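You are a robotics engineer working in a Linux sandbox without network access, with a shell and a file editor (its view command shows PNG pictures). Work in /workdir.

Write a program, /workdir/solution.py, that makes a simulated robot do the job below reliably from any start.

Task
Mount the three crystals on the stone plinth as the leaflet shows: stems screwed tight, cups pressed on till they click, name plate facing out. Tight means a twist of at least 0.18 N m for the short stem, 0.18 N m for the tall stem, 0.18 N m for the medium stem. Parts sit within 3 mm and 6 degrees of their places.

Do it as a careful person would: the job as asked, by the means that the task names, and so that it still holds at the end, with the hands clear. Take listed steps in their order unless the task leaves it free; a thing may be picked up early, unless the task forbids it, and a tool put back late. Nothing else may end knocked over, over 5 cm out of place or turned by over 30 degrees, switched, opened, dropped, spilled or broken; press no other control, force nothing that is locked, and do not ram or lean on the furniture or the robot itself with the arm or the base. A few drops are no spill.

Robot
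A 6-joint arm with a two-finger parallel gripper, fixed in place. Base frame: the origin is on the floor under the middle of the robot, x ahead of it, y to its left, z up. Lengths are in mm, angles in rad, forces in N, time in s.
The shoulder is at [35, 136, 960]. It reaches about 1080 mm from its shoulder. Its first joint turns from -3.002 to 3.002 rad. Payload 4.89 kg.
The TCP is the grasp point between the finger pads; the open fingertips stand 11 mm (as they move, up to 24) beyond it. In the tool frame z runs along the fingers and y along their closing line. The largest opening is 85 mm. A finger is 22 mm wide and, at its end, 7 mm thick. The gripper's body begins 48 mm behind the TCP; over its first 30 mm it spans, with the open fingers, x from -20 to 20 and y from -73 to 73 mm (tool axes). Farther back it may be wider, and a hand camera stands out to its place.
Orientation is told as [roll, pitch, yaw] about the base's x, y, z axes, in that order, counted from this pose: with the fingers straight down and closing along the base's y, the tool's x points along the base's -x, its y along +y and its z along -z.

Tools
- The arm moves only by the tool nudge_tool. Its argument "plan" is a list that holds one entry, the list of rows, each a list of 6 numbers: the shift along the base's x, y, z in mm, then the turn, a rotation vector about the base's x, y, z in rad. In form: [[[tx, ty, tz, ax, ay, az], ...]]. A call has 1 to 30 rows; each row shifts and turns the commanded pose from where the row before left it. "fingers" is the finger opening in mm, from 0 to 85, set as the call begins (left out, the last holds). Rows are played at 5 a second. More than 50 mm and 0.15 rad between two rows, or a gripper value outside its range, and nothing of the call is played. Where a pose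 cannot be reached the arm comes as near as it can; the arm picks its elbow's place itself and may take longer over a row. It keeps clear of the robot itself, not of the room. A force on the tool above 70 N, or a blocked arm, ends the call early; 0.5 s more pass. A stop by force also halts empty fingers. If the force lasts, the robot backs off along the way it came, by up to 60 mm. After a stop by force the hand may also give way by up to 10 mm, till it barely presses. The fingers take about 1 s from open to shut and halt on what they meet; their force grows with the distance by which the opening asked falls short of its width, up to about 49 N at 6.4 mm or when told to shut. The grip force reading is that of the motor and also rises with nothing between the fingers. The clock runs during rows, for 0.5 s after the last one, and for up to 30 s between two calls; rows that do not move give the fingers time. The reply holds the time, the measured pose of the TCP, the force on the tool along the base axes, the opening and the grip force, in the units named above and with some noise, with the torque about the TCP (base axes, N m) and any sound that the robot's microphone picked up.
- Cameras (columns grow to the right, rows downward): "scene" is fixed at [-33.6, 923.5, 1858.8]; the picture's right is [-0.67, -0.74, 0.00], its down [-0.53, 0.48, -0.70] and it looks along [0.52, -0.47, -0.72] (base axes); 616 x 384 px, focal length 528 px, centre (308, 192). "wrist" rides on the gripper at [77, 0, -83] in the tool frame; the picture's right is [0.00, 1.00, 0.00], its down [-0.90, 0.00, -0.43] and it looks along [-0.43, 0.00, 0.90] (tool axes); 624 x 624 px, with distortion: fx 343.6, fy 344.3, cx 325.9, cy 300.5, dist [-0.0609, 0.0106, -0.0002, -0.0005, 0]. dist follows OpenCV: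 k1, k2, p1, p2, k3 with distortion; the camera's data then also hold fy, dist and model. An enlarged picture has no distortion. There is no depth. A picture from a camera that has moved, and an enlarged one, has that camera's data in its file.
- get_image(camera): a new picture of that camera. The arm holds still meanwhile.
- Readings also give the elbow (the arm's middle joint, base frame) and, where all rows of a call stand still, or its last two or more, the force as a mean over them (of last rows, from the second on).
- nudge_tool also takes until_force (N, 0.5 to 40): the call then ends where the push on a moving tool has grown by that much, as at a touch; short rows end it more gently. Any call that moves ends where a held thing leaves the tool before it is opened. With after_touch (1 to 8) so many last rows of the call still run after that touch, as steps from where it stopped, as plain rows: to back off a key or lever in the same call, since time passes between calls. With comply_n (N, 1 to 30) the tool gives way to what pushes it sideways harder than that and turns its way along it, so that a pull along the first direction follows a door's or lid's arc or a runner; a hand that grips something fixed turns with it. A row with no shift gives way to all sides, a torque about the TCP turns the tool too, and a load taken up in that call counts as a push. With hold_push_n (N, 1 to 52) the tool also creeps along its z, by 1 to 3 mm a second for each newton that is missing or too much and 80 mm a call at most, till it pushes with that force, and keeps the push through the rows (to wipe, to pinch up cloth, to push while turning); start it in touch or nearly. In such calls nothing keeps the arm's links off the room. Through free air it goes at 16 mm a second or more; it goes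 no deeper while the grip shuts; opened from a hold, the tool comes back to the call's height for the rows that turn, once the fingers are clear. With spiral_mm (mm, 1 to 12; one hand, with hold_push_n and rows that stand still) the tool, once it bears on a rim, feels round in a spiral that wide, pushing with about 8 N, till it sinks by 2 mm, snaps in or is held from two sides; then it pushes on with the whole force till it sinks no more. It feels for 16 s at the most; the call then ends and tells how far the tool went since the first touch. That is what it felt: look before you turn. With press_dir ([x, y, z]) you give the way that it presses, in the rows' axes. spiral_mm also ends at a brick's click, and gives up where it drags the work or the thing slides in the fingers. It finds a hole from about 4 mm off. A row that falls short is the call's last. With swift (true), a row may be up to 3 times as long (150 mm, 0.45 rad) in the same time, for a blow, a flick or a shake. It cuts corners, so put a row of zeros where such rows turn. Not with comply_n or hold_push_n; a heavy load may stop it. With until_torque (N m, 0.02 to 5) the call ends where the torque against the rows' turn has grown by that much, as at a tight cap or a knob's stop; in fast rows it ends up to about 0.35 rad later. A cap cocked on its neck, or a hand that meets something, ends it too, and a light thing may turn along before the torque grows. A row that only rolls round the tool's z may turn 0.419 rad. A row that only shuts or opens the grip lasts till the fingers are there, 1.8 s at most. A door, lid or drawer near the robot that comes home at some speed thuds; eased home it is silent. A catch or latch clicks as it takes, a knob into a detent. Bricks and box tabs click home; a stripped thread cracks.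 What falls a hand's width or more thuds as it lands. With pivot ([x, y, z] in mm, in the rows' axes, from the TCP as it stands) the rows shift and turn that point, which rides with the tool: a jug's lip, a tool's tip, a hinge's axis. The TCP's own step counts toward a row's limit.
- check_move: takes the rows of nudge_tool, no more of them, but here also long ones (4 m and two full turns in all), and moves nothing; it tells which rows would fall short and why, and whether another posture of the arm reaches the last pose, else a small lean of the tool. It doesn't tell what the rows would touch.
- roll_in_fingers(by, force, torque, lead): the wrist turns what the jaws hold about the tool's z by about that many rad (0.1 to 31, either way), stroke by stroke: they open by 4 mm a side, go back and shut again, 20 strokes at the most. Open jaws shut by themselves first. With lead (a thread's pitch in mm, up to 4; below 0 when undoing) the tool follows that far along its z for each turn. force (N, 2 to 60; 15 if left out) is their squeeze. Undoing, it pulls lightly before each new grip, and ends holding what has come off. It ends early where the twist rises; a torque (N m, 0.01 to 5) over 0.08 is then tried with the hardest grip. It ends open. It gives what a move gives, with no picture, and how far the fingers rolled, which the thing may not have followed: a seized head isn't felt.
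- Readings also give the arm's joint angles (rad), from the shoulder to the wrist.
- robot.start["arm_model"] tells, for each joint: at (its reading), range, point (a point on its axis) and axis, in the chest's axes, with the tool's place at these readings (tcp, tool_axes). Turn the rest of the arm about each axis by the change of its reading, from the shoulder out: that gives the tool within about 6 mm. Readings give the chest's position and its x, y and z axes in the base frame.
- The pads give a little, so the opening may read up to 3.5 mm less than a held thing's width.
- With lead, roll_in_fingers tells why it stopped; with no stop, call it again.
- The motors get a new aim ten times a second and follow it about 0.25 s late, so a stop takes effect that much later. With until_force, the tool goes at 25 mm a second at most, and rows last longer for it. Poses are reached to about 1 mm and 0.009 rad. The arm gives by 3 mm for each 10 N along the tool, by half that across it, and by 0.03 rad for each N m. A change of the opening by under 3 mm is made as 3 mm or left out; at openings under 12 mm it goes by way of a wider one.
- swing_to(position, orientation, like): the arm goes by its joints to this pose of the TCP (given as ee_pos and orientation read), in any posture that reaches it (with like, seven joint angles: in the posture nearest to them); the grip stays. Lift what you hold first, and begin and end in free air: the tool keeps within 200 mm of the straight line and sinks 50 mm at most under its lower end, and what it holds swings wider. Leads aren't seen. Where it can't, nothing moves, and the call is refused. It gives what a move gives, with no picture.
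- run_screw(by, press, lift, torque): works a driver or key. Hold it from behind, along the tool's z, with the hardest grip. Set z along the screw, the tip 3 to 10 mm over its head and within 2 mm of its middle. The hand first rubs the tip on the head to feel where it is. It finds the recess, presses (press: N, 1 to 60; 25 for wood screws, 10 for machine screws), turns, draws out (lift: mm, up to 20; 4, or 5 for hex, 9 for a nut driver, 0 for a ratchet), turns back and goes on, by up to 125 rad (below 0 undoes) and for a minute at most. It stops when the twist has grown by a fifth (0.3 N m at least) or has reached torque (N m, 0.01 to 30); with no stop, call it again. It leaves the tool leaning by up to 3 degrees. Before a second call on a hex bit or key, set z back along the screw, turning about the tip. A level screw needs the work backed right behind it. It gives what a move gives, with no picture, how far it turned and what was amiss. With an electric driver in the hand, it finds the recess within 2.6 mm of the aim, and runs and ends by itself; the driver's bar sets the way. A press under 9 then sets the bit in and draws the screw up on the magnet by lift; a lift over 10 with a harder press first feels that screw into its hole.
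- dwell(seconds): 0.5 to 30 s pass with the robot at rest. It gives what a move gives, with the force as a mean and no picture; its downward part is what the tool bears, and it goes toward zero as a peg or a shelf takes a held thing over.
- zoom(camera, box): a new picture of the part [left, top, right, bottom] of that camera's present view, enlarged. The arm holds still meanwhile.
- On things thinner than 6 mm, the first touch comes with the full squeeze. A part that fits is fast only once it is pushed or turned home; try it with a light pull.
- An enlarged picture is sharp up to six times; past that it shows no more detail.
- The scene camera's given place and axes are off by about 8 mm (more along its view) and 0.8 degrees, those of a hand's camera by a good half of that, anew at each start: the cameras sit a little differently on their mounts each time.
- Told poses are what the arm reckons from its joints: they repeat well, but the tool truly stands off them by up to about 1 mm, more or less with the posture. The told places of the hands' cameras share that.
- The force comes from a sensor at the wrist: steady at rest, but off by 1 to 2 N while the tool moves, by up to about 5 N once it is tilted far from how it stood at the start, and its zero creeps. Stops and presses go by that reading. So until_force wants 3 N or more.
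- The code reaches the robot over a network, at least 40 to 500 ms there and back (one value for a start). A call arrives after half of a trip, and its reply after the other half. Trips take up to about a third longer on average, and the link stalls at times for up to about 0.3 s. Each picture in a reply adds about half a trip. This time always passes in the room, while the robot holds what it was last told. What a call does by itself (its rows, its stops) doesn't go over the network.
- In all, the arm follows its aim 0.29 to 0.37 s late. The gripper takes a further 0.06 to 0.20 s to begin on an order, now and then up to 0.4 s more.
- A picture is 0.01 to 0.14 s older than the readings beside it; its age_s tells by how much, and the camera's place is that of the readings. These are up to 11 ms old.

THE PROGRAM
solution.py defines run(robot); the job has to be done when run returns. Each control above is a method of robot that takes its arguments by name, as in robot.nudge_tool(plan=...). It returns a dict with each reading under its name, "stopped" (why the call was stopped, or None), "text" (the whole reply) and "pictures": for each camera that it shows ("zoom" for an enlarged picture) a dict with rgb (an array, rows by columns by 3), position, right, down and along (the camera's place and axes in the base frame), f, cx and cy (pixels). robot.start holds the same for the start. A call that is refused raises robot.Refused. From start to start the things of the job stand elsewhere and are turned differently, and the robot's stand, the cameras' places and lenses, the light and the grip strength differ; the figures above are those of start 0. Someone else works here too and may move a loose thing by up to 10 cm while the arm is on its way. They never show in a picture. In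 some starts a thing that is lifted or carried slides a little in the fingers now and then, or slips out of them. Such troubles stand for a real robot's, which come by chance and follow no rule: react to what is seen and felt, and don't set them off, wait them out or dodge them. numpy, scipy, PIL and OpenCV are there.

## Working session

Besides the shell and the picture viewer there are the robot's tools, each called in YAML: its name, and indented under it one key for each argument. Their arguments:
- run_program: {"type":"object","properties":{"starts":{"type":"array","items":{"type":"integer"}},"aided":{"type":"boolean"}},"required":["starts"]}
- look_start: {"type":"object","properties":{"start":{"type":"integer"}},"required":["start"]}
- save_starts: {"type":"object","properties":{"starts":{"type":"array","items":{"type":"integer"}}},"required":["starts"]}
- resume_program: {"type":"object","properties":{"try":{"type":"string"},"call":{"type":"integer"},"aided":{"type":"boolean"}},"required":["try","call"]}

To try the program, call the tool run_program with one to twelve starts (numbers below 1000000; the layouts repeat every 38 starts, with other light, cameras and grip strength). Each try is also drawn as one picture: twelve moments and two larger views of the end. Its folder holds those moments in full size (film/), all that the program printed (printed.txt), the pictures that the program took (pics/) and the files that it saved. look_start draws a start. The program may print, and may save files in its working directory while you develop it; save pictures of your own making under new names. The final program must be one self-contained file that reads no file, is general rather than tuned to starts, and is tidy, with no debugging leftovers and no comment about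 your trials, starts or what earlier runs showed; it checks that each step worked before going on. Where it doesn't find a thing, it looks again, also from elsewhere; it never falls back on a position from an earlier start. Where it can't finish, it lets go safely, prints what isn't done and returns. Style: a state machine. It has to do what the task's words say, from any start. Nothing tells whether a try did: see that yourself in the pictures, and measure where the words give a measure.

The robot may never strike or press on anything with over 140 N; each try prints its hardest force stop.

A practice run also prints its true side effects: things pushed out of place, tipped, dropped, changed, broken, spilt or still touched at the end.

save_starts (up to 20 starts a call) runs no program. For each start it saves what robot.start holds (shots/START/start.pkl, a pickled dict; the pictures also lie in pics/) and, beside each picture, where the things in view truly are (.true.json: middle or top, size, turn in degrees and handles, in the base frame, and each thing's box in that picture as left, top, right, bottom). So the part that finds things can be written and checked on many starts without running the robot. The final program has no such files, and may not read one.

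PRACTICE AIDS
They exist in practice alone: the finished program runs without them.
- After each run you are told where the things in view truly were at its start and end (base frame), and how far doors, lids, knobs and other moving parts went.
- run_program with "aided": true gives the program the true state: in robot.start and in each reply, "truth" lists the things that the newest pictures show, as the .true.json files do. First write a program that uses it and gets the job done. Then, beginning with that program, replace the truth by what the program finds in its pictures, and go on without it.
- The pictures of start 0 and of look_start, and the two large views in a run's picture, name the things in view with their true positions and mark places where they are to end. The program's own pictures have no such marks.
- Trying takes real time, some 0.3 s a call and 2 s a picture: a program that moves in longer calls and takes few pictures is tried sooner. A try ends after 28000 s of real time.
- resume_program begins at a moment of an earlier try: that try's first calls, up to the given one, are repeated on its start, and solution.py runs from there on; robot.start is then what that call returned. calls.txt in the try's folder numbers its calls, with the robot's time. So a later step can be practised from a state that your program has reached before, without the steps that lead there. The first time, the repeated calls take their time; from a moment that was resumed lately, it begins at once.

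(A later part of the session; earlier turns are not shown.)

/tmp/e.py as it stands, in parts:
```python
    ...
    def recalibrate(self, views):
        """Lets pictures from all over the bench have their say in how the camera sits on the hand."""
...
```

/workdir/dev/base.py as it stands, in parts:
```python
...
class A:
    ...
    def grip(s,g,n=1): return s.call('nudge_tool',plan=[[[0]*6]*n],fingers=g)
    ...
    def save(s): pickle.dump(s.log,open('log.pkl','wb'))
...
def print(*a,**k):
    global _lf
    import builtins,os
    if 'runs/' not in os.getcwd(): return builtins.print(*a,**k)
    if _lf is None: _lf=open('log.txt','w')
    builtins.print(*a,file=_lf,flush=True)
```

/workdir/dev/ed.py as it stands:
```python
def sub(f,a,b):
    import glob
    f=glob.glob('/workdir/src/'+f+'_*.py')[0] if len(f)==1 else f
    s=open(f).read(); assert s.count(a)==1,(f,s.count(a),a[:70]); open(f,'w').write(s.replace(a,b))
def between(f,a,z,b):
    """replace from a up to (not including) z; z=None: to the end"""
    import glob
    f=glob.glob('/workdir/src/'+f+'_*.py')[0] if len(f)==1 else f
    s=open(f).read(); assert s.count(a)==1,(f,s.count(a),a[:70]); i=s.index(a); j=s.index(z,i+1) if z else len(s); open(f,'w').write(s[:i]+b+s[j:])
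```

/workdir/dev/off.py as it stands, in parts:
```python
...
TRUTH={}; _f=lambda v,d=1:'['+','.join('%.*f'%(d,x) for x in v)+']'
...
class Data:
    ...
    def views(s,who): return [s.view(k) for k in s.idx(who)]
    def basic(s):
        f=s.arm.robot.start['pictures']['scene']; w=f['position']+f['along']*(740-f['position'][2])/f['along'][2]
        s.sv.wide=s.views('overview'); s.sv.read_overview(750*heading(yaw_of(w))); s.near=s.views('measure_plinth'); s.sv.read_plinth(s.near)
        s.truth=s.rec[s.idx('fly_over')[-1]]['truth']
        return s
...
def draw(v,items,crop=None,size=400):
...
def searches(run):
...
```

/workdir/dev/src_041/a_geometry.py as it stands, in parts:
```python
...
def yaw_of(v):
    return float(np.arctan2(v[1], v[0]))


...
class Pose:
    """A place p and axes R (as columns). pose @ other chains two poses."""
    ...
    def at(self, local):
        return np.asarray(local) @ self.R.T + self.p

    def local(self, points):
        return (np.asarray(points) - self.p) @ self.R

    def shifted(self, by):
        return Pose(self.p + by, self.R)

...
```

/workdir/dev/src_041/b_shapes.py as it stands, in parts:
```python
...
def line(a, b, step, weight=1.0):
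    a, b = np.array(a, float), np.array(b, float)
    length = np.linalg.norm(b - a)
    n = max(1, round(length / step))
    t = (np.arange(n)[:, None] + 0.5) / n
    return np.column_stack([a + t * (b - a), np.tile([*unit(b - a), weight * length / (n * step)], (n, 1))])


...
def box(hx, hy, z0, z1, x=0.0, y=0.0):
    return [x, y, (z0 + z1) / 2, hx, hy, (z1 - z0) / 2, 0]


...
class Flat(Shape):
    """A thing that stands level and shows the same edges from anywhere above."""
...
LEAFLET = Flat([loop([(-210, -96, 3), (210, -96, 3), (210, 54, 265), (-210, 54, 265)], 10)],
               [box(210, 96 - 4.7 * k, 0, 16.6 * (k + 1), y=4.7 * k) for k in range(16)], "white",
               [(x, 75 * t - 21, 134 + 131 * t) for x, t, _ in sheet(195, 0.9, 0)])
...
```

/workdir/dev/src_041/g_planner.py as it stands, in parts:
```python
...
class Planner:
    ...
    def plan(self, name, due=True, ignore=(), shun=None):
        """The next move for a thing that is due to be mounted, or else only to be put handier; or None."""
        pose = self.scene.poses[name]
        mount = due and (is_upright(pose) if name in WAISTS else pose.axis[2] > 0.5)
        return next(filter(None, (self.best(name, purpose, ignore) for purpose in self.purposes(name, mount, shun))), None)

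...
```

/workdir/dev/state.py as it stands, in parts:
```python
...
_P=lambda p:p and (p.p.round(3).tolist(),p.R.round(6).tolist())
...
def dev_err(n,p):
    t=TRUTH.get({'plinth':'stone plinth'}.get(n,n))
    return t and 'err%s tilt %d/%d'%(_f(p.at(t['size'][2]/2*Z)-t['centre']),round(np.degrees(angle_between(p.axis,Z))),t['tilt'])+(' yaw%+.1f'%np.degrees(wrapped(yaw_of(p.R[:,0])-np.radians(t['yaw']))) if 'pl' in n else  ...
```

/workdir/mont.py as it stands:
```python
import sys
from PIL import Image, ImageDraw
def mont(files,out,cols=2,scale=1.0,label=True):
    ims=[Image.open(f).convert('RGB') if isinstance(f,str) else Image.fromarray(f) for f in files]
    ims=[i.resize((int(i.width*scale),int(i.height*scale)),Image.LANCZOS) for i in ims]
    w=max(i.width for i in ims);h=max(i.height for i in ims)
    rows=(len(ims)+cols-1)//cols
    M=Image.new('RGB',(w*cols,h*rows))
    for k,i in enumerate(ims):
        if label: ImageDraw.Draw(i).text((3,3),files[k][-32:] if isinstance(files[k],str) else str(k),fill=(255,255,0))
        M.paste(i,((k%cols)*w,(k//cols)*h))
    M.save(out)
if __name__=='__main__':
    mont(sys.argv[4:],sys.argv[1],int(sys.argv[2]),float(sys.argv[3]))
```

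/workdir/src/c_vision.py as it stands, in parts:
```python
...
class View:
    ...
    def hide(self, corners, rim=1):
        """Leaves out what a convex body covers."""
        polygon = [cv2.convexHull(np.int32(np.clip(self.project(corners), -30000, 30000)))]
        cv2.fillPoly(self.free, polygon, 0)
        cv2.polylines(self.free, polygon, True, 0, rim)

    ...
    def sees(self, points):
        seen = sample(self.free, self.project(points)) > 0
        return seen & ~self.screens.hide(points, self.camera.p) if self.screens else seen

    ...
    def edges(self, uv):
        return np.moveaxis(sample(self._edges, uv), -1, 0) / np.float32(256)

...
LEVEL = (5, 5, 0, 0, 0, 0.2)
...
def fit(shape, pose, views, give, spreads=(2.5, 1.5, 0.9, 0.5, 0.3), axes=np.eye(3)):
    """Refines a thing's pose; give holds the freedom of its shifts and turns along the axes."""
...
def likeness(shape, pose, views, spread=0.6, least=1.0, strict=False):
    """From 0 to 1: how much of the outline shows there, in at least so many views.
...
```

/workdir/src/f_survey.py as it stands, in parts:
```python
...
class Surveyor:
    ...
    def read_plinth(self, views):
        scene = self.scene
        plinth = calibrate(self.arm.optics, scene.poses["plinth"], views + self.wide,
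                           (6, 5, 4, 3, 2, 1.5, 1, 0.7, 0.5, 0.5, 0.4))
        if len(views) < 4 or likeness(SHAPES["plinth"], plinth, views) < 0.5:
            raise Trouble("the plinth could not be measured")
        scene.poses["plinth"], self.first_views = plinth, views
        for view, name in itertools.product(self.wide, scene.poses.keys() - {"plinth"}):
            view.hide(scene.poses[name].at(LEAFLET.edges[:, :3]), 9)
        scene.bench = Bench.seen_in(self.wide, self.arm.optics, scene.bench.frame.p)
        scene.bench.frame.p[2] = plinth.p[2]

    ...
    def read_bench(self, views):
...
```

```bash
cd /workdir && cat dev/state.py | head -60; sed -n 60,148p src/c_vision.py; sed -n 218,292p src/b_shapes.py; cat > /tmp/v.py <<'EOF'
exec(open('/workdir/dev/off.py').read())
for a,get in searches('042_start39'):
    if a['n']==750:
        J,V,_=get(); t=TRUTH['selenite tower']; print(t)
        c=np.array(t['centre'])
        ims=[draw(v,[('leaflet',J.scene.poses['leaflet'])],(c,90),320) for v in V if v.sees(c[None])[0]]
        print(len(ims)); mont(ims[:8],4,'/tmp/m.png') if False else None
        ims=ims[:8]+[np.zeros_like(ims[0])]*(8-len(ims[:8]))
        Image.fromarray(np.vstack([np.hstack(ims[:4]),np.hstack(ims[4:])])).save('/tmp/m.png')
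EOF
OMP_NUM_THREADS=1 timeout 300 python /tmp/v.py
```

```text
# dev: keep / restore the job for resume_program
_N0=[0]
_P=lambda p:p and (p.p.round(3).tolist(),p.R.round(6).tolist())
def dev_state(J,state):
    n=_n[0]+_N0[0]; print('== %s %s (call %d, cpu %.0f, real %.0f)'%(state.__name__,J.name,n,_time.process_time(),_time.time()-_t0))
    if not J.surveyed: return
    sc,arm=J.scene,J.arm; b=sc.bench; m=J.move
    S=dict(n=n,state=state.__name__,poses={k:_P(p) for k,p in sc.poses.items()},clutter=sc.clutter.round(0).astype(int).tolist(),bench=(_P(b.frame),b.low.tolist(),b.high.tolist()),offset=_P(arm.optics.offset),tint=arm.optics.tint.tolist(),held=arm.held,in_hand=_P(arm.in_hand),aim=_P(arm.aim),
        kin={k:np.asarray(v).tolist() for k,v in vars(arm.kinematics).items()},lens={k:float(arm.lens[k]) for k in ('f','cx','cy')},mounted=list(sc.mounted),fastened=list(J.fastened),name=J.name,rest=_P(arm.home),
        move=m and (m.name,_P(m.grip.hand),float(m.grip.width),float(m.grip.slant),float(m.opening),_P(m.goal),m.final),pictured=_P(J.fitter.pictured),clarity=J.fitter.clarity,errands=[(a,None if c is None else list(map(float,c))) for a,c in J.errands],setbacks=J.setbacks,
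        near=None if getattr(J.trouble,'near',None) is None else J.trouble.near.tolist())
    open('states.txt','a').write(repr(S)+'\n')
def dev_restore(J,S):
    sc,arm=J.scene,J.arm; Q=lambda v:v and Pose(v[0],Rotation.from_matrix(v[1]).as_matrix())
    sc.poses={n:Q(v) for n,v in S['poses'].items()}; sc.clutter=np.reshape(S['clutter'],(-1,7)).astype(float); sc.bench=Bench(Q(S['bench'][0]),*S['bench'][1:]); sc.mounted=S['mounted']
    arm.kinematics.__dict__={k:np.array(v) for k,v in S['kin'].items()}; arm.lens=dict(S['lens'],rgb=np.zeros((624,624,3))); arm.optics.offset=Q(S['offset']); arm.optics.tint=np.array(S['tint'])
    arm.held=S['held']; arm.in_hand=Q(S['in_hand']); arm.aim=Q(S['aim']); J.fastened=set(S['fastened']); J.name=S['name']; arm.home=Q(S['rest']); J.surveyed=True; m=S['move']
    J.move=m and Move(0,m[0],Grip(Q(m[1]),m[2],m[3],0),m[4],Q(m[5]),m[6]); J.fitter.pictured=Q(S['pictured']); J.fitter.clarity=S['clarity']; J.errands=[(a,c and np.array(c)) for a,c in S['errands']]; J.setbacks=S['setbacks']
    if S['near']: J.trouble=Lost('',np.array(S['near']))
def dev_first(J,state):
    if 'STATE' not in globals(): return state
    _N0[0]=STATE['n']; dev_restore(J,STATE); J.arm.robot.gap=J.arm.gap
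    return globals().get('dev_hook',lambda J,s:s)(J,getattr(J,STATE['state']))
def dev_err(n,p):
    t=TRUTH.get({'plinth':'stone plinth'}.get(n,n))
    return t and 'err%s tilt %d/%d'%(_f(p.at(t['size'][2]/2*Z)-t['centre']),round(np.degrees(angle_between(p.axis,Z))),t['tilt'])+(' yaw%+.1f'%np.degrees(wrapped(yaw_of(p.R[:,0])-np.radians(t['yaw']))) if 'pl' in n else '') or ''

    def sees(self, points):
        seen = sample(self.free, self.project(points)) > 0
        return seen & ~self.screens.hide(points, self.camera.p) if self.screens else seen

    def grain(self, point):
        """Millimetres per pixel at a point."""
        return self.camera.local(point)[2] / self.focal

    def tones(self):
        """Per pixel: log brightness and two log colour ratios."""
        r, g, b = cv2.split(np.log(cv2.GaussianBlur(np.float32(self.rgb), (0, 0), self.blur) + 12))
        return cv2.merge([(r + g + b) / 3, r - b, g - (r + b) / 2])

    def _slopes(self):
        """Per pixel: edge strength over the noise, and the edge normal's doubled angle as cosine and sine."""
        image = cv2.GaussianBlur(self.tones() * np.float32([1.0, 1.2, 1.5]), (0, 0), 0.6)
        gx, gy = cv2.Scharr(image, -1, 1, 0, scale=1 / 32), cv2.Scharr(image, -1, 0, 1, scale=1 / 32)
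        c, s = sum(cv2.split(gx * gx - gy * gy)), 2 * sum(cv2.split(gx * gy))
        power = np.hypot(c, s) + 1e-12
        strength = np.sqrt(power)
        noise = 0.006 + 3 * np.median(strength[self.free > 0][::7]) if self.free.any() else 1.0
        return np.minimum(strength / np.float32(noise), 127), c / power, s / power

    def _edges(self):
        return np.int16(256 * cv2.merge(self._slopes()))

    def edges(self, uv):
        return np.moveaxis(sample(self._edges, uv), -1, 0) / np.float32(256)

    def colour_map(self, kind):
        """Per pixel, from 0 to 255: how well it has the colour of this kind of thing."""
        if kind not in self._colours:
            light, warm, green = cv2.split(cv2.GaussianBlur(self.tones(), (0, 0), 0.8))
            warm, green = warm - float(self.optics.tint[0]), green - float(self.optics.tint[1])
            grey = ramp(np.abs(warm), 0.24, 0.12) * ramp(np.abs(green), 0.1, 0.05)
            glare = ramp(light, 5.3, 5.4)
            bench = light[(grey > 0.8) & (self.free > 0) & (glare == 0)]
            light = light - (np.median(bench) if len(bench) > 2000 else np.median(light))
            self._colours = dict(list(self._colours.items())[-1:])
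            self._colours[kind] = self.free * np.uint8(255 * {
                "bench": lambda: grey * ramp(light, 0.42, 0.3) * (1 - glare),
                "white": lambda: ramp(np.abs(warm), 0.35, 0.2) * ramp(np.abs(green), 0.1, 0.05) * ramp(light, 0, 0.25),
                "stone": lambda: ramp(warm, 0.75, 0.55) * ramp(light, 0, 0.25),
                "wood": lambda: ramp(warm, 0.3, 0.5),
                "brass": lambda: np.maximum(ramp(warm, 0.15, 0.45), np.maximum(glare, ramp(light, 0.45, 0.6))),
                "pink": lambda: ramp(green, -0.03, -0.08) * ramp(warm, 0.0, 0.08) * ramp(light, -0.6, -0.3),
                "violet": lambda: ramp(green, -0.08, -0.2) * ramp(warm, 0.15, 0.0),
                "black": lambda: ramp(light, -0.2, -0.6),
                "gloss": lambda: np.maximum(ramp(light, -0.2, -0.6), ramp(warm, 0.4, 0.25)),
            }[kind]())
        return self._colours[kind]

    def colour(self, kind, points):
        """From 0 to 1: how well points have the colour of this kind of thing."""
        return sample(self.colour_map(kind), self.project(points)) / np.float32(255)

    def plumb(self, level, grain):
        """The picture as a camera looking straight down would see it, grain mm per pixel at that level."""
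        key = round(level), grain
        if key not in self._plumb:
            camera = self.camera
            focal = (camera.p[2] - level) / grain
            rows, columns = self.free.shape
            to_ray = FINGERS_DOWN @ camera.R @ np.array([[1, 0, -self.centre[0]], [0, 1, -self.centre[1]],
                                                         [0, 0, self.focal]])
            rays = np.array([[0, 0, 1], [columns, 0, 1], [0, rows, 1], [columns, rows, 1]]) @ to_ray.T
            corners = focal * np.clip(rays[:, :2] / np.maximum(rays[:, 2:], 1e-3), -1.8, 1.8)
            centre, size = -corners.min(0), tuple(int(n) + 2 for n in np.ptp(corners, axis=0))
            warp = np.array([[focal, 0, centre[0]], [0, focal, centre[1]], [0, 0, 1]]) @ to_ray
            rgb = cv2.GaussianBlur(self.rgb, (0, 0), np.hypot(self.blur, 0.35 * self.focal / focal))
            optics = Optics()
            optics.tint = self.optics.tint
            self._plumb = {key: View(cv2.warpPerspective(rgb, warp, size, borderMode=cv2.BORDER_REPLICATE),
                                     cv2.warpPerspective(self.free, warp, size, flags=cv2.INTER_NEAREST),
                                     Pose(camera.p, FINGERS_DOWN), focal, centre, optics, 0.1)}
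        return self._plumb[key]

    def edge_votes(self):
        """For each edge direction, in hundredths: how well an edge of that direction is found near each pixel."""
        strength, c, s = self._slopes()
        ridge = ramp(strength / (cv2.dilate(strength, np.ones((3, 3))) + 1e-6), 0.55, 0.85)
        sure = ridge * strength ** 2 / (strength ** 2 + 1)
        votes = []
        for a in np.arange(self.BINS) * 2 * np.pi / self.BINS:
            vote = np.float32(sure * ramp(c * np.cos(a) + s * np.sin(a), 0.45, 0.9))
            votes.append(cv2.GaussianBlur(cv2.dilate(vote, np.ones((3, 3))), (0, 0), 0.9))


def sheet(hx, hy, z):
    return [(x, y, z) for x in np.linspace(-hx, hx, 8) for y in np.linspace(-hy, hy, 5)]


BENCH_HEIGHT = 740.0  # the usual height of a bench; the calibration measures the true one
BENCH_DEPTH = 705.0  # no more of a grey area than this is trusted to be the bench
PLINTH_TOP, STUD_TOP, STUD_Y, STUD_PITCH = 34.0, 49.0, 14.0, 80.0
SLOT_Y, SLOT_TOP = -36.0, 44.0
PLATE_THICKNESS, BOARD_TOP, REST_TOP, CUP_FLOOR, PIN_LENGTH = 5.0, 10.0, 19.0, 14.0, 9.0
STUDS = (-STUD_PITCH, 0.0, STUD_PITCH)
HOLDER_Y = 75.0
HOLDER = Pose((0, HOLDER_Y, BOARD_TOP))
HALF_TURN = level_pose((0, 0, 0), np.pi)
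LYING = Pose((0, 15, 1.5), turn(np.pi / 2 * X))  # the name plate, flat with its middle over the origin
STEMS = ("short stem", "tall stem", "medium stem")
CUPS = ("claw cup", "deep cup", "wide cup")
CRYSTALS = ("rose quartz ball", "amethyst point", "selenite tower")
FIXTURES = ("crystal board", "peg board", "plate rest")
TOPS = {"peg board": BOARD_TOP, "crystal board": BOARD_TOP, "plate rest": BOARD_TOP, "plinth": PLINTH_TOP + 3}
PEGS = list(itertools.product((-35, 35), (-65, 0, 65)))
RINGS = [(0, 9, 24), (-35, -60, 18), (35, -60, 18)]
LEAFLET = Flat([loop([(-210, -96, 3), (210, -96, 3), (210, 54, 265), (-210, 54, 265)], 10)],
               [box(210, 96 - 4.7 * k, 0, 16.6 * (k + 1), y=4.7 * k) for k in range(16)], "white",
               [(x, 75 * t - 21, 134 + 131 * t) for x, t, _ in sheet(195, 0.9, 0)])

SHAPES = {
    "plinth": Flat([rectangle(130, 50, PLINTH_TOP, 4), rectangle(49, 5, SLOT_TOP, 4, SLOT_Y)]
                   + [circle((x, STUD_Y, STUD_TOP), 3.3, 2) for x in STUDS],
                   [box(130, 50, 0, PLINTH_TOP), box(49, 5, 0, SLOT_TOP, y=SLOT_Y)]
                   + [cylinder(4, 0, STUD_TOP, x, STUD_Y) for x in STUDS], "stone", sheet(120, 42, PLINTH_TOP)),
    "leaflet": LEAFLET,
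    "other leaflet": LEAFLET,
    "peg board": Flat([rectangle(70, 100, BOARD_TOP, 5)] + [circle((x, y, 19), 4, 3) for x, y in PEGS],
                      [box(70, 100, 0, BOARD_TOP)] + [cylinder(4.5, 0, 19, x, y) for x, y in PEGS],
                      "wood", sheet(62, 92, BOARD_TOP)),
    "crystal board": Flat([rectangle(70, 100, BOARD_TOP, 5), rectangle(45, 1.5, 40, 5, HOLDER_Y)]
                          + [circle((x, y, 18), r - 3, 5) for x, y, r in RINGS],
                          [box(70, 100, 0, BOARD_TOP), box(50, 5.5, 0, 18, y=HOLDER_Y)]
                          + [cylinder(r, 0, 18, x, y) for x, y, r in RINGS], "wood", sheet(62, 62, BOARD_TOP)),
    "plate rest": Flat([rectangle(85, 30, 9, 5)], [box(85, 30, 0, 10)] + [box(5, 30, 0, REST_TOP, x) for x in (-55, 55)],
                       "wood", sheet(80, 25, 9)),
    "step plate": Flat([rectangle(110, 22, PLATE_THICKNESS, 4)]
                       + [circle((x, 0, PLATE_THICKNESS), 4.8, 2) for x in STUDS],
                       [box(110, 22, 0, PLATE_THICKNESS)], "brass", sheet(104, 17, PLATE_THICKNESS)),
    "name plate": NamePlate(45, 1.5, 30),
    "short stem": stem(54),
    "tall stem": stem(109),
    "medium stem": stem(79),
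    "claw cup": cup(20, 22, Clawed, [cylinder(1.3, z - 2, z + 2, *(r * heading(k * np.pi / 3))[:2]) for k in range(6)
                                     for r, z in ((21, 24), (23.5, 28.5), (26, 32.5))]),
    "deep cup": cup(16, 32),
    "wide cup": cup(22, 21),
    "rose quartz ball": Ball(24, "pink"),
    "amethyst point": Pointed(13, 58, 76, "violet"),
    "selenite tower": Turned([(0, 0), (18, 0), (19, 1), (18.8, 30.5), (15.5, 32.5), (15, 47), (11.5, 49), (11, 59),
                              (7, 61), (6, 68.3), (0, 68.3)],
                             [cylinder(19, 0, 32), cylinder(15.5, 0, 48), cylinder(11.5, 0, 60), cylinder(7, 0, 68)],
                             "white"),
}

# Where each part's foot belongs in the plinth's frame, in the leaflet's order.
SEATS = {"step plate": np.array([0, STUD_Y, PLINTH_TOP])}
SEATS |= {name: np.array([x, STUD_Y, PLINTH_TOP + PLATE_THICKNESS]) for name, x in zip(STEMS, STUDS)}
SEATS |= {name: SEATS[under] + (SHAPES[under].height - PIN_LENGTH) * Z for name, under in zip(CUPS, STEMS)}
SEATS |= {name: SEATS[under] + CUP_FLOOR * Z for name, under in zip(CRYSTALS, CUPS)}
SEATS["rose quartz ball"] += 2 * Z  # the ball rests on the prongs
SEATS["name plate"] = np.array([0, SLOT_Y, PLINTH_TOP])


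# ---------------------------------------------------------------- the hand

CAMERA = Pose((77, 0, -82.1), np.array([[0, 1, 0], [-0.9028, 0, -0.43], [-0.43, 0, 0.9028]]).T)

{'name': 'selenite tower', 'centre': [571.0, -662.0, 767.0], 'size': [38.0, 38.0, 68.0], 'yaw': -174.0, 'tilt': 74, 'foot_top_z': [732.0, 803.0]}
7
```

View /tmp/m.png

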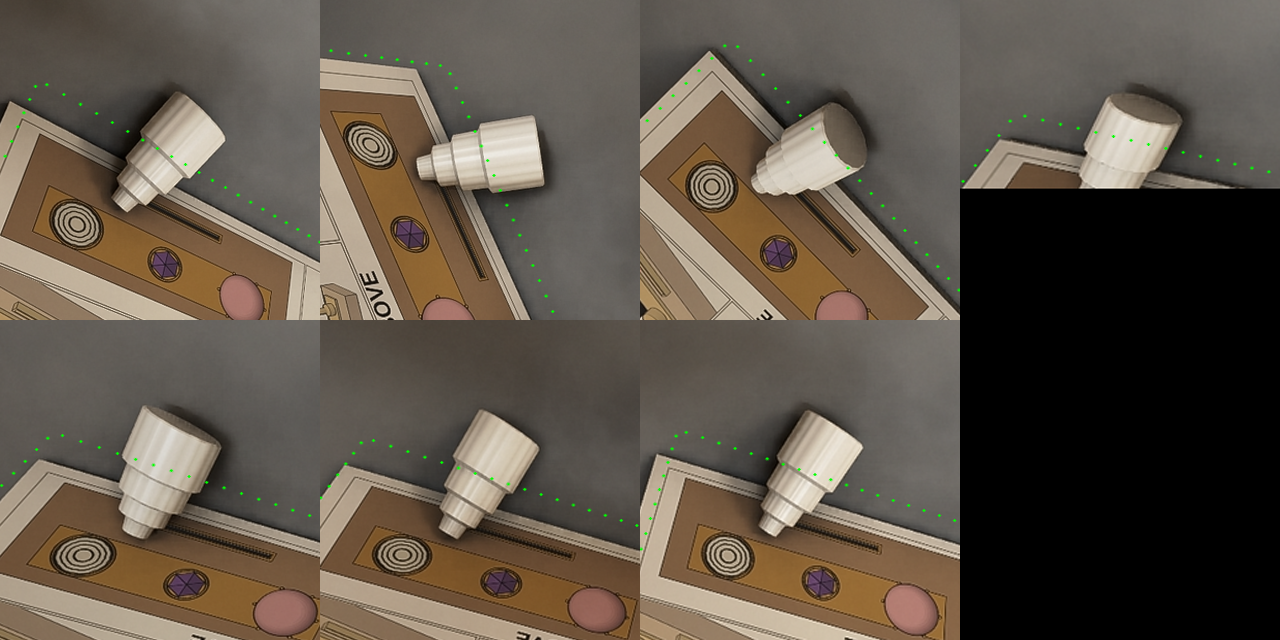

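```bash
cd /workdir && cat > dev/leaf.py <<'EOF'
exec(open('/workdir/dev/off.py').read())
runs=sorted(glob.glob('/workdir/runs/042*'))[int(sys.argv[1])::2]
for d in runs:
  D=Data(d).basic(); TRUTH.update(D.truth); V=D.views('fly_over'); D.sv.recalibrate(V); W=D.views('overview')
  p=D.scene.poses['leaflet']; p=Pose([*p.p[:2],D.scene.bench.level],p.R)
  a=fit(LEAFLET,p,W,LEVEL,(8,6,4,3,2,1.5)); b=fit(LEAFLET,a,V+W,LEVEL,(3,2,1.5,1,1)); c=fit(LEAFLET,p,V+W,LEVEL,(8,6,4,3,2,1.5,1,1))
  print(d[-7:],[ (_f(p.local(q.p)),round(np.degrees(yaw_of(p.R.T@q.R[:,0])),1),round(likeness(LEAFLET,q,V,1.0),2)) for q in (p,a,b,c)])
  # per-edge offsets
  out=[]
  C=[(-210, -96, 3), (210, -96, 3), (210, 54, 265), (-210, 54, 265)]
  for k in range(4):
    sh=Flat([line(np.array(C[k],float),np.array(C[(k+1)%4],float),5)],LEAFLET.solids,'white',[np.array(C[k])*t+np.array(C[(k+1)%4])*(1-t) for t in np.linspace(0,1,9)])
    q=fit(sh,b,V+W,(5,5,5,0,0,0),(2,1.5,1,1,0.7)); out.append(_f(b.local(q.p)))
  print('    edges',out)
EOF
OMP_NUM_THREADS=1 timeout 550 python dev/leaf.py 0 > /tmp/l0.txt & OMP_NUM_THREADS=1 timeout 550 python dev/leaf.py 1; wait; cat /tmp/l0.txt
```

```text
start39 [('[0.0,0.0,0.0]', np.float64(-0.0), 0.1), ('[5.2,9.6,0.0]', np.float64(0.1), 0.66), ('[5.8,9.0,-0.0]', np.float64(0.2), 0.83), ('[5.8,9.0,-0.0]', np.float64(0.2), 0.83)]
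    edges ['[-0.0,-0.9,2.6]', '[0.3,-1.5,0.8]', '[-0.0,0.5,1.1]', '[-0.5,-2.1,1.2]']
start55 [('[0.0,0.0,0.0]', np.float64(-0.0), 0.05), ('[1.0,15.3,-0.0]', np.float64(0.4), 0.59), ('[1.7,14.8,-0.0]', np.float64(0.9), 0.83), ('[1.7,14.8,-0.0]', np.float64(0.9), 0.83)]
    edges ['[0.0,-1.1,2.4]', '[0.3,-1.5,0.9]', '[-0.0,1.8,1.2]', '[-0.3,-2.6,1.5]']
start58 [('[0.0,0.0,0.0]', np.float64(0.0), 0.25), ('[1.3,5.5,-0.0]', np.float64(0.2), 0.8), ('[1.3,5.3,-0.0]', np.float64(0.3), 0.85), ('[1.3,5.3,-0.0]', np.float64(0.3), 0.85)]
    edges ['[-0.0,-0.1,0.7]', '[0.9,-1.7,0.9]', '[-0.0,0.9,1.3]', '[-0.6,-2.0,1.1]']
start60 [('[0.0,0.0,0.0]', np.float64(0.0), 0.53), ('[0.8,0.3,-0.0]', np.float64(0.2), 0.62), ('[1.3,0.8,-0.0]', np.float64(0.3), 0.72), ('[1.3,0.8,-0.0]', np.float64(0.3), 0.72)]
    edges ['[0.0,-0.3,0.9]', '[0.8,-1.2,0.7]', '[0.0,0.6,0.9]', '[-0.3,-1.8,1.0]']
start38 [('[0.0,0.0,0.0]', np.float64(-0.0), 0.14), ('[1.7,8.3,-0.0]', np.float64(-0.5), 0.67), ('[2.1,7.5,-0.0]', np.float64(-0.4), 0.8), ('[2.1,7.5,-0.0]', np.float64(-0.4), 0.8)]
    edges ['[-0.0,-0.9,2.5]', '[0.2,-1.9,1.1]', '[0.0,0.9,1.3]', '[-0.5,-1.9,1.1]']
start44 [('[0.0,0.0,0.0]', np.float64(-0.0), 0.05), ('[5.8,4.6,0.0]', np.float64(-0.2), 0.74), ('[5.8,4.9,0.0]', np.float64(-0.1), 0.81), ('[5.8,4.9,0.0]', np.float64(-0.1), 0.81)]
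    edges ['[-0.0,0.5,-0.0]', '[-0.7,-2.7,1.6]', '[0.0,0.3,0.1]', '[-0.4,-2.1,1.2]']
start57 [('[0.0,0.0,0.0]', np.float64(-0.0), 0.2), ('[-1.3,-2.8,-0.0]', np.float64(-0.1), 0.65), ('[-1.3,-3.5,-0.0]', np.float64(0.0), 0.85), ('[-1.3,-3.5,-0.0]', np.float64(0.0), 0.85)]
    edges ['[-0.0,-1.5,3.4]', '[0.4,-2.3,1.3]', '[0.0,1.1,1.6]', '[-1.0,-1.9,1.1]']
start59 [('[0.0,0.0,0.0]', np.float64(-0.0), 0.57), ('[2.9,1.6,-0.0]', np.float64(-0.5), 0.66), ('[3.1,0.9,-0.0]', np.float64(-0.3), 0.83), ('[3.1,0.9,-0.0]', np.float64(-0.3), 0.83)]
    edges ['[-0.0,-1.3,2.7]', '[-0.1,-2.7,1.6]', '[-0.0,0.8,1.3]', '[-0.4,-2.2,1.2]']
```

```bash
cd /workdir && cat > /tmp/e.py <<'EOF'
exec(open('/workdir/dev/ed.py').read())
sub('b','''LEAFLET = Flat(''','''STAIRS = [*range(0, 70, 7), *range(70, 270, 15)]  # the heights of the steps that stand for the leaflet's slope
LEAFLET = Flat(''')
sub('b','''[box(210, 96 - 4.7 * k, 0, 16.6 * (k + 1), y=4.7 * k) for k in range(16)], "white",
               [(x,''','''[box(210, 96 - 0.284 * low, 0, high, y=0.284 * low) for low, high in zip(STAIRS, STAIRS[1:])],
               "white", [(x,''')
sub('f','''        for view, name in itertools.product(self.wide, scene.poses.keys() - {"plinth"}):
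            view.hide(scene.poses[name].at(LEAFLET.edges[:, :3]), 9)
''','''        for name in scene.poses.keys() - {"plinth"}:
            rough = scene.poses[name].shifted((plinth.p - scene.poses[name].p) * Z)
            scene.poses[name] = fit(LEAFLET, rough, self.wide, LEVEL, (8, 6, 4, 3, 2, 1.5))
            for view in self.wide:
                view.hide(scene.poses[name].at(LEAFLET.edges[:, :3]), 9)
''')
EOF
python /tmp/e.py; cat > /tmp/v.py <<'EOF'
exec(open('/workdir/dev/off.py').read())
D=Data('/workdir/runs/042_start39').basic(); L=D.scene.poses['leaflet']; print(_P(L))
for a,get in searches('042_start39'):
    if a['n'] in (750,787):
        J,V,_=get(); J.scene.poses['leaflet']=L; J.scene.poses.pop('selenite tower',None)
        J.surveyor.read_bench(V); p=J.scene.poses.get('selenite tower'); print(p and dev_err('selenite tower',p))
        if p:
            t=time.time(); m=J.planner.plan('selenite tower'); print(m and (m.final,m.grip.slant,m.goal.p,m.goal.axis),time.time()-t)
EOF
OMP_NUM_THREADS=1 timeout 500 python /tmp/v.py; cat src/g_planner.py
```

```text
([740.718, -660.233, 739.703], [[-0.762176, 0.64737, -0.0], [-0.64737, -0.762176, 0.0], [-0.0, 0.0, 1.0]])
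JUDGE plinth 0.71
JUDGE plate rest 0.86
JUDGE crystal board 0.82
JUDGE name plate 0.83
JUDGE peg board 0.77
JUDGE selenite tower 0.05
JUDGE selenite tower 0.05
JUDGE selenite tower 0.04
FLAT crystal board []
FLAT peg board []
FLAT step plate []
FLAT plate rest []
PARTS {'sele': 0.25}
None
JUDGE plinth 0.76
JUDGE plate rest 0.86
JUDGE crystal board 0.79
JUDGE name plate 0.82
JUDGE peg board 0.74
JUDGE selenite tower 0.07
JUDGE selenite tower 0.06
JUDGE selenite tower 0.04
FLAT crystal board []
FLAT peg board []
FLAT step plate []
FLAT plate rest []
PARTS {'sele': 0.27}
None
# ---------------------------------------------------------------- choosing grips

APPROACH = 45.0  # the last stretch to a grip and the first one away from it run along the fingers
RELEASE = 10.0  # how much wider than a thing the fingers open to let go of it
HOVER = 22.0  # how far above its place a held thing pauses
RUN_UP = 3.0  # how far from a thing the fingertips start that are to push it

# Where the pads may bear on a round thing: heights from and to, width, first spin and spin step about its axis.
WAISTS = {
    "short stem": [(27, 38, 25, 0, 15), (0, 14, 29, 0, 15)],
    "tall stem": [(82, 93, 25, 0, 15), (0, 14, 29, 0, 15), (22, 76, 14, 0, 15)],
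    "medium stem": [(52, 63, 25, 0, 15), (0, 14, 29, 0, 15), (22, 46, 14, 0, 15)],
    "claw cup": [(10, 22, 43, 0, 60), (31, 35, 55, 30, 60), (0, 9, 16, 0, 15)],
    "deep cup": [(10, 32, 32, 0, 15), (0, 9, 16, 0, 15)],
    "wide cup": [(10, 21, 44, 0, 15), (0, 9, 16, 0, 15)],
    "rose quartz ball": [(19, 29, 48, 0, 15)],
    "amethyst point": [(0, 58, 22.5, 0, 60), (0, 58, 25, 30, 60)],
    "selenite tower": [(1, 30, 38, 0, 15), (33, 47, 30.5, 0, 15)],
}

Grip = collections.namedtuple("Grip", "hand width slant merit")  # hand: the tool's pose in the thing's frame
Purpose = collections.namedtuple("Purpose", "goals cost final")  # goals, cost: of a grip; goals as (merit, pose) pairs
Move = collections.namedtuple("Move", "merit name grip opening goal final")
Shove = collections.namedtuple("Shove", "name tool shift on_top")  # on_top: the fingertips drag instead of pushing


def waist_grips(name, low, high, width):
    """Grips across a waist with the fingers in the thing's x-z plane."""
    tip, pads = fingertip(width), hand_balls(width + 4.8)
    generator = np.arange(low + 0.5, high)[:, None] * Z
    balance = SHAPES[name].patch[:, 2].mean()
    heights = np.linspace(low + 7, high - 7, round((high - low) / 11)) if high - low > 20 else [(low + high) / 2]
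    slants, asides = np.radians(np.arange(-142.5, 143, 7.5)), (-9, -4, 0, 4, 9) if name in CUPS else (-4, 0, 4)
    for height, slant, depth, aside in itertools.product(heights, slants, (3, 6, 9, 13), asides):
        R = turn(slant * Y) @ FINGERS_DOWN
        hand = Pose(height * Z - R @ [aside, 0, tip - depth], R)
        x, _, z = hand.local(generator).T
        contact = np.sum((np.abs(x) < 10.5) & (z < tip - 1) & (z > tip - 37))
        if contact >= min(6, high - low) and np.min(distances_to(name, Pose(), hand.at(pads[:, :3])) - pads[:, 3]) > -0.2:
            yield Grip(hand, width, abs(slant), 0.5 * min(contact, 14) + 2.2 * np.sqrt(depth) - 0.3 * abs(aside)
                       - 0.06 * abs(height - balance))


@functools.cache
def spins(first, step):
    return np.array([turn(angle * Z) for angle in np.radians(np.arange(first, 360, step))])


def end_grips(name):
    """Grips from end to end, for a thing that lies with its side against something."""
    length = 34.0 if name == "claw cup" else SHAPES[name].height
    R = np.column_stack([Y, Z, X])
    return [Grip(Pose(length / 2 * Z - (fingertip(length) - depth) * X, R), length, np.pi / 2, depth / 2)
            for depth in (5, 9) if length < 80 and name != "rose quartz ball"]


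def plate_grips(width, slants, places, heights):
    """Grips across a plate's y, with the fingers' lowest corner at one of these heights in its frame."""
    for slant, x, height in itertools.product(np.radians(slants), places, heights):
        R = turn(slant * Y) @ FINGERS_DOWN
        tip = np.array([x, 0, height + 11 * abs(np.sin(slant))])
        yield Grip(Pose(tip - fingertip(width) * R[:, 2], R), width, abs(slant),
                   12 - abs(x) * (0.05 + width / 200) - 4 * abs(np.sin(slant)) - (0.3 + width / 20) * (height - heights[0]))


def step_plate_grips():
    """Grips on the long edges, and on the faces for when it leans on something; near the middle, as it is heavy."""
    yield from plate_grips(44, np.arange(-30, 31, 7.5), range(-48, 49, 12), (-2, 1.7, 3.0))
    on_edge = Pose((0, PLATE_THICKNESS / 2, 22), turn(np.pi / 2 * X))
    for grip in plate_grips(PLATE_THICKNESS, (-15, 0, 15), range(-48, 49, 12), (24, 30, 33, 36)):
        yield grip._replace(hand=on_edge.inverse() @ grip.hand, slant=np.pi / 2)


def name_plate_grips():
    """Grips on the faces, from the top edge or from an end, and on the long edges for when it lies flat."""
    yield from plate_grips(3, np.arange(-30, 31, 3.75), range(-36, 37, 6), (12.5, 16, 20))
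    for side in (-1, 1):
        yield from plate_grips(3, side * np.arange(37.5, 68, 7.5), side * np.arange(-10, 35, 11), (11,))
        for grip in plate_grips(3, side * np.arange(75, 136, 7.5), (side * 28,), (4,)):
            yield grip._replace(merit=6.0)
    for grip in plate_grips(30, np.arange(-60, 61, 7.5), range(-24, 25, 12), (1.7, 3.0)):
        yield grip._replace(hand=LYING.inverse() @ grip.hand)
        yield grip._replace(hand=LYING.inverse() @ HALF_TURN @ grip.hand)


@functools.cache
def grips_on(name):
    """Pairs of a grip and the turns about the thing's axis that make more grips of it."""
    if name in WAISTS:
        kinds = [(waist_grips(name, low, high, width), first, step) for low, high, width, first, step in WAISTS[name]]
        return [(grip._replace(merit=grip.merit - first / 15), spins(first, step))
                for grips, first, step in kinds + [(end_grips(name), 0, 15)] for grip in grips]
    return [(grip, spins(0, 180)) for grip in (step_plate_grips() if name == "step plate" else name_plate_grips())]


def within(most, cost):
    """A grip's cost by its slant, up to the most that will do."""
    return lambda grip: cost(grip.slant) if grip.slant <= most else np.inf


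def from_above(places, grip):
    return [(merit, place) for merit, place in places if (place @ grip.hand).axis[2] < 0]


class Planner:
    """Chooses how to take a thing and where to put it: at its seat, or first somewhere handier."""

    def __init__(self, arm, scene):
        self.arm, self.scene = arm, scene
        self.tried = collections.defaultdict(list)  # tool poses already used, so that a grip that failed is varied
        self.pushes = []  # (place, way) of pushes already made, which are not made again

    def opening_for(self, tool, width, others, everything):
        """(room, opening) with which the fingers best get round a thing, or None."""
        arm = self.arm
        if arm.room(others, tool, width + 3.6, spare=0.8, enough=1) < 0:
            return None
        if arm.kinematics.easy_joints(tool.shifted(25 * Z), 0.5) is None:
            return None
        options = [(min(arm.room(others, tool, width + 2 * play, spare=0.8, enough=4), play - 1.2), width + 2 * play)
                   for play in (8, 5, 3, 1.8) if width + 2 * play <= 85]
        for room, opening in sorted(options, reverse=True):
            if room > 0 and all(arm.room(everything, tool.shifted(-back * tool.axis), opening, spare=0.6, enough=1) > 0
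                                for back in (4, 10, 18, 30, APPROACH)):
                return room, opening
        return None

    def delivery(self, name, grip, spin, purpose, obstacles):
        """The best (merit, goal) for a thing in this grip, taken with the wrist at spin; or None."""
        arm = self.arm
        options = []
        for merit, goal in purpose.goals(grip):
            q = arm.kinematics.easy_joints(goal @ grip.hand, 0.8)
            if q is not None:
                options.append((merit - 0.25 * q[5] ** 2 - 0.4 * abs(q[5] + spin), goal))
        best = None
        for merit, goal in sorted(options, key=lambda option: -option[0]):
            if best and merit < best[0]:
                break
            tool = (goal @ grip.hand).shifted(3.5 * Z)
            poses = [tool, tool.shifted(-APPROACH * tool.axis)] + [tool.shifted(k * HOVER * Z) for k in (1, 2, 3, 4)]
            if purpose.final and name in STEMS:
                poses += [tool.turned(turn(a * Z), goal.p) for a in (-0.6, -0.3, 0.3, 0.6)]
            room = 8.0
            for pose in poses:
                if room > 0:
                    room = arm.room(obstacles, pose, min(grip.width + RELEASE, 85), spare=0.6, enough=room)
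            if room > 0 and (best is None or merit + 1.5 * (room - 8) > best[0]):
                best = merit + 1.5 * (room - 8), goal
        return best

    def ranked_grips(self, name, pose, purpose):
        """(highest merit to hope for, merit, grip) for the grips that come from above, the best first."""
        options = []
        for grip, turns in grips_on(name):
            if purpose.cost(grip) < np.inf:
                ups = pose.R[2] @ turns
                balls = moved_balls(grip.hand, hand_balls(grip.width + 3.6))
                lowest = np.min(ups @ balls[:, :3].T - balls[:, 3], axis=1) + pose.p[2] - self.scene.bench.level
                tilts = np.arccos(np.clip(-ups @ grip.hand.axis, -1, 1))
                merits = grip.merit - purpose.cost(grip) - 5 * tilts ** 2
                options += [(merits[k] + 5 * np.sqrt(min(lowest[k], 4)), merits[k], grip, turns, k)
                            for k in np.flatnonzero((tilts < 1.105) & (lowest > 0))]
        for hope, merit, grip, turns, k in sorted(options, key=lambda option: -option[0]):
            yield hope, merit, grip._replace(hand=Pose(R=turns[k]) @ grip.hand)

    def best(self, name, purpose, ignore=()):
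        """The best move for a purpose, or None."""
        pose = self.scene.poses[name]
        everything, others = self.scene.obstacles(ignore), self.scene.obstacles((name, *ignore))
        best, delivered, hopeless = None, 0, collections.Counter()
        for hope, merit, grip in self.ranked_grips(name, pose, purpose):
            if best and (hope < best.merit + 1 or delivered > 30):
                break
            tool = pose @ grip.hand
            kind = grip.width, *np.round(grip.hand.R[2], 2), round(grip.hand.p[2] / 8)
            fingers = hopeless[kind] < 3 and self.opening_for(tool, grip.width, others, everything)
            if not fingers:
                continue
            spin = self.arm.wrist(tool)[2]
            merit += 5 * np.sqrt(fingers[0]) - 0.25 * spin ** 2 - 4 * sum(
                np.linalg.norm(tool.at(60 * np.eye(3)) - old.at(60 * np.eye(3))) < 25 for old in self.tried[name])
            if best and merit < best.merit:
                continue
            found = self.delivery(name, grip, spin, purpose, others)
            delivered += bool(found)
            hopeless[kind] += not found and name in WAISTS
            if found and (best is None or merit + found[0] > best.merit):
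                best = Move(merit + found[0], name, grip, fingers[1], found[1], purpose.final)
        return best

    def free_spots(self, name, shun):
        """(merit, point) for a few bare places on the bench, well away from its edge and easy to reach."""
        scene, bench = self.scene, self.scene.bench
        points = grid(bench.frame, *(np.arange(a, b, 18.0) for a, b in zip(bench.low, bench.high))).reshape(-1, 3)
        stretch = np.linalg.norm((points - self.arm.kinematics.base)[:, :2], axis=1)
        way = sum(np.linalg.norm(points - pose.p, axis=1) for pose in (scene.poses[name], scene.seats(name)[0]))
        merits = -0.012 * way - 0.06 * np.maximum(stretch - 790, 0) + 0.06 * np.minimum(bench.inset(points), 170)
        free = scene.free_round(points, name) - min(SHAPES[name].radius, 48)
        merits += 0.25 * np.minimum(free, 40) + 0.05 * np.minimum(scene.free_round(points, name, (60, 100)), 120)
        fit_for_use = (bench.inset(points) > 60) & (stretch < 880) & (free > 12)
        if shun is not None:
            fit_for_use &= np.linalg.norm(points - shun, axis=1) > 170
        chosen = []
        for k in np.argsort(-merits):
            if len(chosen) < 8 and fit_for_use[k] and all(np.linalg.norm(points[k] - points[j]) > 55 for j in chosen):
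                chosen.append(k)
        return [(merits[k] - merits[chosen[0]], points[k]) for k in chosen]

    def to_mount(self, name):
        seats = [(0, seat) for seat in self.scene.seats(name)]
        return Purpose(lambda grip: seats, within(0.45 if name in STEMS + CUPS else 0.6, lambda slant: 25 * slant), True)

    def to_stand(self, name, shun=None):
        places = [(merit, level_pose(point, k * np.pi / 6)) for merit, point in self.free_spots(name, shun)
                  for k in range(12)]
        return Purpose(lambda grip: places, within(1.1, lambda slant: 5 * slant ** 2), False)

    def to_lay(self, name, shun=None):
        """Lying on its side, at places from which it can be stood up next."""
        shape, scene = SHAPES[name], self.scene
        shallow = shape.height < 1.5 * shape.radius  # would roll on its rim; let go aslant, it sinks onto its boss
        lying = min(resting_attitudes(shape, [0], shallow), key=lambda attitude: abs(attitude.axis[2] - 0.3 * shallow))
        outward = yaw_of(lying.axis if shallow else -lying.axis)
        options = [(merit - 4 * abs(swing), level_pose(point, yaw_of(point) - outward + swing) @ lying)
                   for merit, point in self.free_spots(name, shun) for swing in (0, -0.5, 0.5, -1.0, 1.0, -1.5, 1.5)]
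        grips = self.ranked_grips(name, lying.shifted(scene.bench.level * Z), self.to_stand(name))
        grips = list(itertools.islice(grips, 0, 60, 3))
        others, spine = scene.obstacles((name,)), np.outer(np.linspace(0, shape.height, 4), Z)
        places = list(itertools.islice((
            (merit, place) for merit, place in sorted(options, key=lambda option: -option[0])
            if scene.free_round(place.at(spine), name).min() > shape.radius + 14
            and all(any(self.opening_for((place @ grip.hand).shifted(by * place.axis * [1, 1, 0]), grip.width, others, others)
                        for _, _, grip in grips) for by in (-6, 6))), 24))
        rolls = [level_pose((0, 0, 0), k * np.pi / 12) for k in range(24)]

        def goals(grip):
            roll = min(rolls, key=lambda other: (lying @ other @ grip.hand).axis[2])
            return [(merit, place @ roll) for merit, place in places]

        return Purpose(goals, lambda grip: 5 * (grip.slant - np.pi / 2) ** 2, False)

    def to_end(self):
        """The name plate, stood on one end in its holder so that its faces come free; best where it can be righted next."""
        name, places = "name plate", []
        for place in ends_in(self.scene.poses["crystal board"] @ HOLDER, (-22, 22)):
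            with self.scene.supposing({name: place}):
                places.append((0 if self.best(name, self.to_stand(name)) else -15, place))

        def cost(grip):
            tilt = np.arccos(abs(grip.hand.axis[0]))
            return 5 * tilt ** 2 if tilt < 1.1 else np.inf

        return Purpose(lambda grip: from_above(places, grip), cost, False)

    def to_spread(self):
        """The name plate, flat on a free part of the bench and with one end toward the robot."""
        places = [(merit - 4 * abs(swing), level_pose(point, yaw_of(point) + swing) @ end @ LYING @ face)
                  for merit, point in self.free_spots("name plate", None) for swing in (0, -0.5, 0.5)
                  for end in (Pose(), HALF_TURN) for face in (Pose(), HALF_TURN)]
        return Purpose(lambda grip: from_above(places, grip), lambda grip: 0.0 if grip.width > 20 else np.inf, False)

    def to_tip(self):
        """The step plate held by its faces, with one long edge on a free part of the bench, so that it sinks flat."""
        places = [(merit, level_pose(point + 22 * np.sin(0.65) * Z, k * np.pi / 6) @ Pose(R=turn(side * 0.65 * X)))
                  for merit, point in self.free_spots("step plate", None) for k in range(12) for side in (-1, 1)]
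        spine = np.outer(np.linspace(-90, 90, 10), X)
        places = [(merit, place) for merit, place in places if self.scene.bench.inset(place.at(spine)).min() > 40
                  and self.scene.free_round(place.at(spine), "step plate").min() > 42]
        return Purpose(lambda grip: from_above(places, grip), lambda grip: 0.0 if grip.width < 20 else np.inf, False)

    def purposes(self, name, mount, shun):
        """What may be done with a thing, the most useful first."""
        if mount:
            yield self.to_mount(name)
        yield self.to_tip() if name == "step plate" else self.to_stand(name, shun)
        if name in WAISTS:
            yield self.to_lay(name, shun)
        elif name == "name plate" and "crystal board" in self.scene.poses:
            yield self.to_end()
            yield self.to_spread()

    def plan(self, name, due=True, ignore=(), shun=None):
        """The next move for a thing that is due to be mounted, or else only to be put handier; or None."""
        pose = self.scene.poses[name]
        mount = due and (is_upright(pose) if name in WAISTS else pose.axis[2] > 0.5)
        return next(filter(None, (self.best(name, purpose, ignore) for purpose in self.purposes(name, mount, shun))), None)

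    def in_place(self, name):
        """A move that only takes hold of a stem or cup where it stands, to fasten it; or None."""
        here = [(0, self.scene.poses[name])]
        return self.best(name, self.to_mount(name)._replace(goals=lambda grip: here))

    def pressing(self, name):
        """A move that sets the fingertips on a cup: shut on its floor or, if it is too narrow, apart on its rim."""
        shape, others = SHAPES[name], self.scene.obstacles((name,))
        gap, height = (0.0, CUP_FLOOR) if shape.radius >= 20 else (2 * shape.radius - 9.5, shape.height)
        for slant in sorted(np.arange(-0.39, 0.4, 0.065), key=abs):
            R = turn(slant * Y) @ FINGERS_DOWN
            lowest = [np.clip(-140 * R[2, 0], -4, 4), 0, fingertip(gap)]
            grip = Grip(Pose(height * Z - R @ lowest, R), gap, abs(slant), 0)
            found = self.delivery(name, grip, self.arm.wrist()[2], self.to_mount(name), others)
            if found:
                return Move(found[0], name, grip, gap, found[1], True)
        return None

    def amend(self, move, mount, shun):
        """The move for the held thing as it now sits in the fingers, or None."""
        arm = self.arm
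        grip = move.grip._replace(hand=arm.in_hand.inverse(), width=round(arm.gap))
        for purpose in self.purposes(move.name, mount, shun):
            found = self.delivery(move.name, grip, arm.wrist()[2], purpose, self.scene.obstacles((move.name,)))
            if found:
                return move._replace(grip=grip, goal=found[1], final=purpose.final)
        return None

    def shut_in_later(self, name):
        """Whether a thing could not be taken any more once the parts before it are mounted."""
        before = itertools.takewhile(lambda other: other != name, SEATS)
        with self.scene.supposing({other: self.scene.seats(other)[0] for other in before}):
            return self.plan(name) is None

    def blocker(self, name):
        """A loose part that is in the way of taking a thing and can itself be moved, or None."""
        scene = self.scene
        point = scene.poses[name].at(SHAPES[name].middle)
        near = sorted(WAISTS.keys() & scene.poses.keys() - {name, *scene.mounted},
                      key=lambda other: distances_to(other, scene.poses[other], point[None])[0])[:4]
        for count in range(1, len(near) + 1):
            if self.plan(name, ignore=near[:count]):
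                return next((other for other in near[count - 1::-1] if self.plan(other, False, shun=point)), None)
        return None

    def ease(self, name, pose, others):
        """How well the fingers could get round a thing that lay there: 0 not at all, 1 barely, 2 with room to spare."""
        grips = [grip for _, _, grip in self.ranked_grips(name, pose, Purpose(None, lambda grip: 0.0, False))]
        return sum(any(self.opening_for(pose @ grip.hand, grip.width + play, others, others)
                       for grip in grips[::len(grips) // 60 + 1]) for play in (3, 16))

    def escapes(self, name):
        """(point, shift, whether it swings) for pushes under which a thing could move, those first that set it free."""
        scene, pose, shape = self.scene, self.scene.poses[name], SHAPES[name]
        skin, others = moved_balls(pose.shifted(3 * Z), skin_balls(shape))[:, :3], scene.obstacles((name,))
        gap, inset = others.distances(skin, 2.0).min() - 1, min(scene.bench.inset(skin).min() - 1, 70)
        centre, along = pose.at(shape.patch.mean(0)), yaw_of(pose.axis if name in WAISTS else pose.R[:, 0])
        spread = np.mean(np.sum((skin - centre)[:, :2] ** 2, axis=1))

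        def worth(points):
            stretch = np.linalg.norm((points - self.arm.kinematics.base)[:, :2], axis=1)
            free = np.minimum(scene.free_round(points, name, (5, 22, 60)), 40)
            return free.min() + np.mean(free + 0.2 * (np.minimum(scene.bench.inset(points), 100) - np.maximum(stretch, 760)))

        options = []
        ways = [way for way in map(heading, along + np.arange(24) * np.pi / 12)
                if all(np.linalg.norm(pose.p - place) > 15 or way @ old < 0.6 for place, old in self.pushes)]
        for way, share in itertools.product(ways, (0, -0.33, 0.33, -0.7, 0.7)):
            across = np.cross(Z, way)
            lever, run = share * np.abs((skin - centre) @ across).max(), []
            for length in range(10, 51 if share else 81 + 40 * (name == "step plate"), 10):
                swing = -length * lever / (spread + lever ** 2)
                there = pose.turned(turn(swing * Z), centre).shifted((length + swing * lever) * way)
                points = there.at(pose.local(skin))
                if abs(swing) > 1.2 or others.distances(points, 2.0).min() < gap or scene.bench.inset(points).min() < inset:
                    break
                if length > 10 and all(np.linalg.norm(there.p - place) > 15 for place, _ in self.pushes):
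                    run.append((worth(points) - 0.05 * length - 5 * abs(share), there, lever * across, length * way))
            options += sorted(run[:-1], key=lambda option: option[0])[-1:] + run[-1:]
        options = sorted(options, key=lambda option: -option[0])
        options[:24] = sorted(options[:24], key=lambda option: -self.ease(name, option[1], others))
        return [(centre + lever, shift, lever.any()) for _, _, lever, shift in options]

    def shoves(self, name):
        """Ways to set the shut fingertips on or behind a thing and move it, the most useful first."""
        pose, shape = self.scene.poses[name], SHAPES[name]
        itself, tips = Obstacles([(pose, shape.solids)]), hand_balls(0)[hand_balls(0)[:, 3] < 6]
        low, high = np.sort(pose.at(skin_balls(shape)[:, :3])[:, 2])[[0, -1]]
        leans = [np.eye(3)] + [turn(tilt * heading(k * np.pi / 4)) for tilt in (0.3, 0.6, 0.9) for k in range(8)]

        def tools(point, way, levels):
            for level, lean, quarter in itertools.product(levels, leans, range(4)):
                R = lean @ turn((yaw_of(way) + quarter * np.pi / 2) * Z) @ FINGERS_DOWN
                tool = Pose(point - fingertip(0) * R[:, 2], R)
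                yield tool.shifted((level - tool.at(tips[:, :3])[:, 2].min()) * Z)

        for point, shift, swings in self.escapes(name):
            way = unit(shift)
            if high - low < 9 and not swings:
                yield from (Shove(name, tool, shift, True) for tool in tools(point, way, [high + 2]))
            for tool in tools(point - (shape.size + 20) * way, way, np.arange(low + 1.7, high - 1, 5)[:5]):
                for _ in range(8):
                    tool = tool.shifted((itself.gap(moved_balls(tool, tips)) - RUN_UP) * way)
                if itself.gap(moved_balls(tool.shifted(3 * RUN_UP * way), tips)) < -2:
                    yield Shove(name, tool, shift, False)

    def shove(self, name):
        """A shove that gets a thing out of a corner and for which the hand has room, or None."""
        others, everything = self.scene.obstacles((name,)), self.scene.obstacles()

        def clear(obstacles, tool, shifts):
            return all(self.arm.room(obstacles, tool.shifted(shift), 0, spare=0.6, enough=1) > 0 for shift in shifts)

        for shove in self.shoves(name):
            if (clear(everything, shove.tool, (up * Z for up in (0, 8, 18, 30, APPROACH)))
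                    and clear(others, shove.tool, (t * shove.shift + up * Z for up in (0, 25) for t in np.linspace(1, 0, 9)))):
                self.pushes.append((self.scene.poses[name].p, unit(shove.shift)))
                return shove
        return None
```

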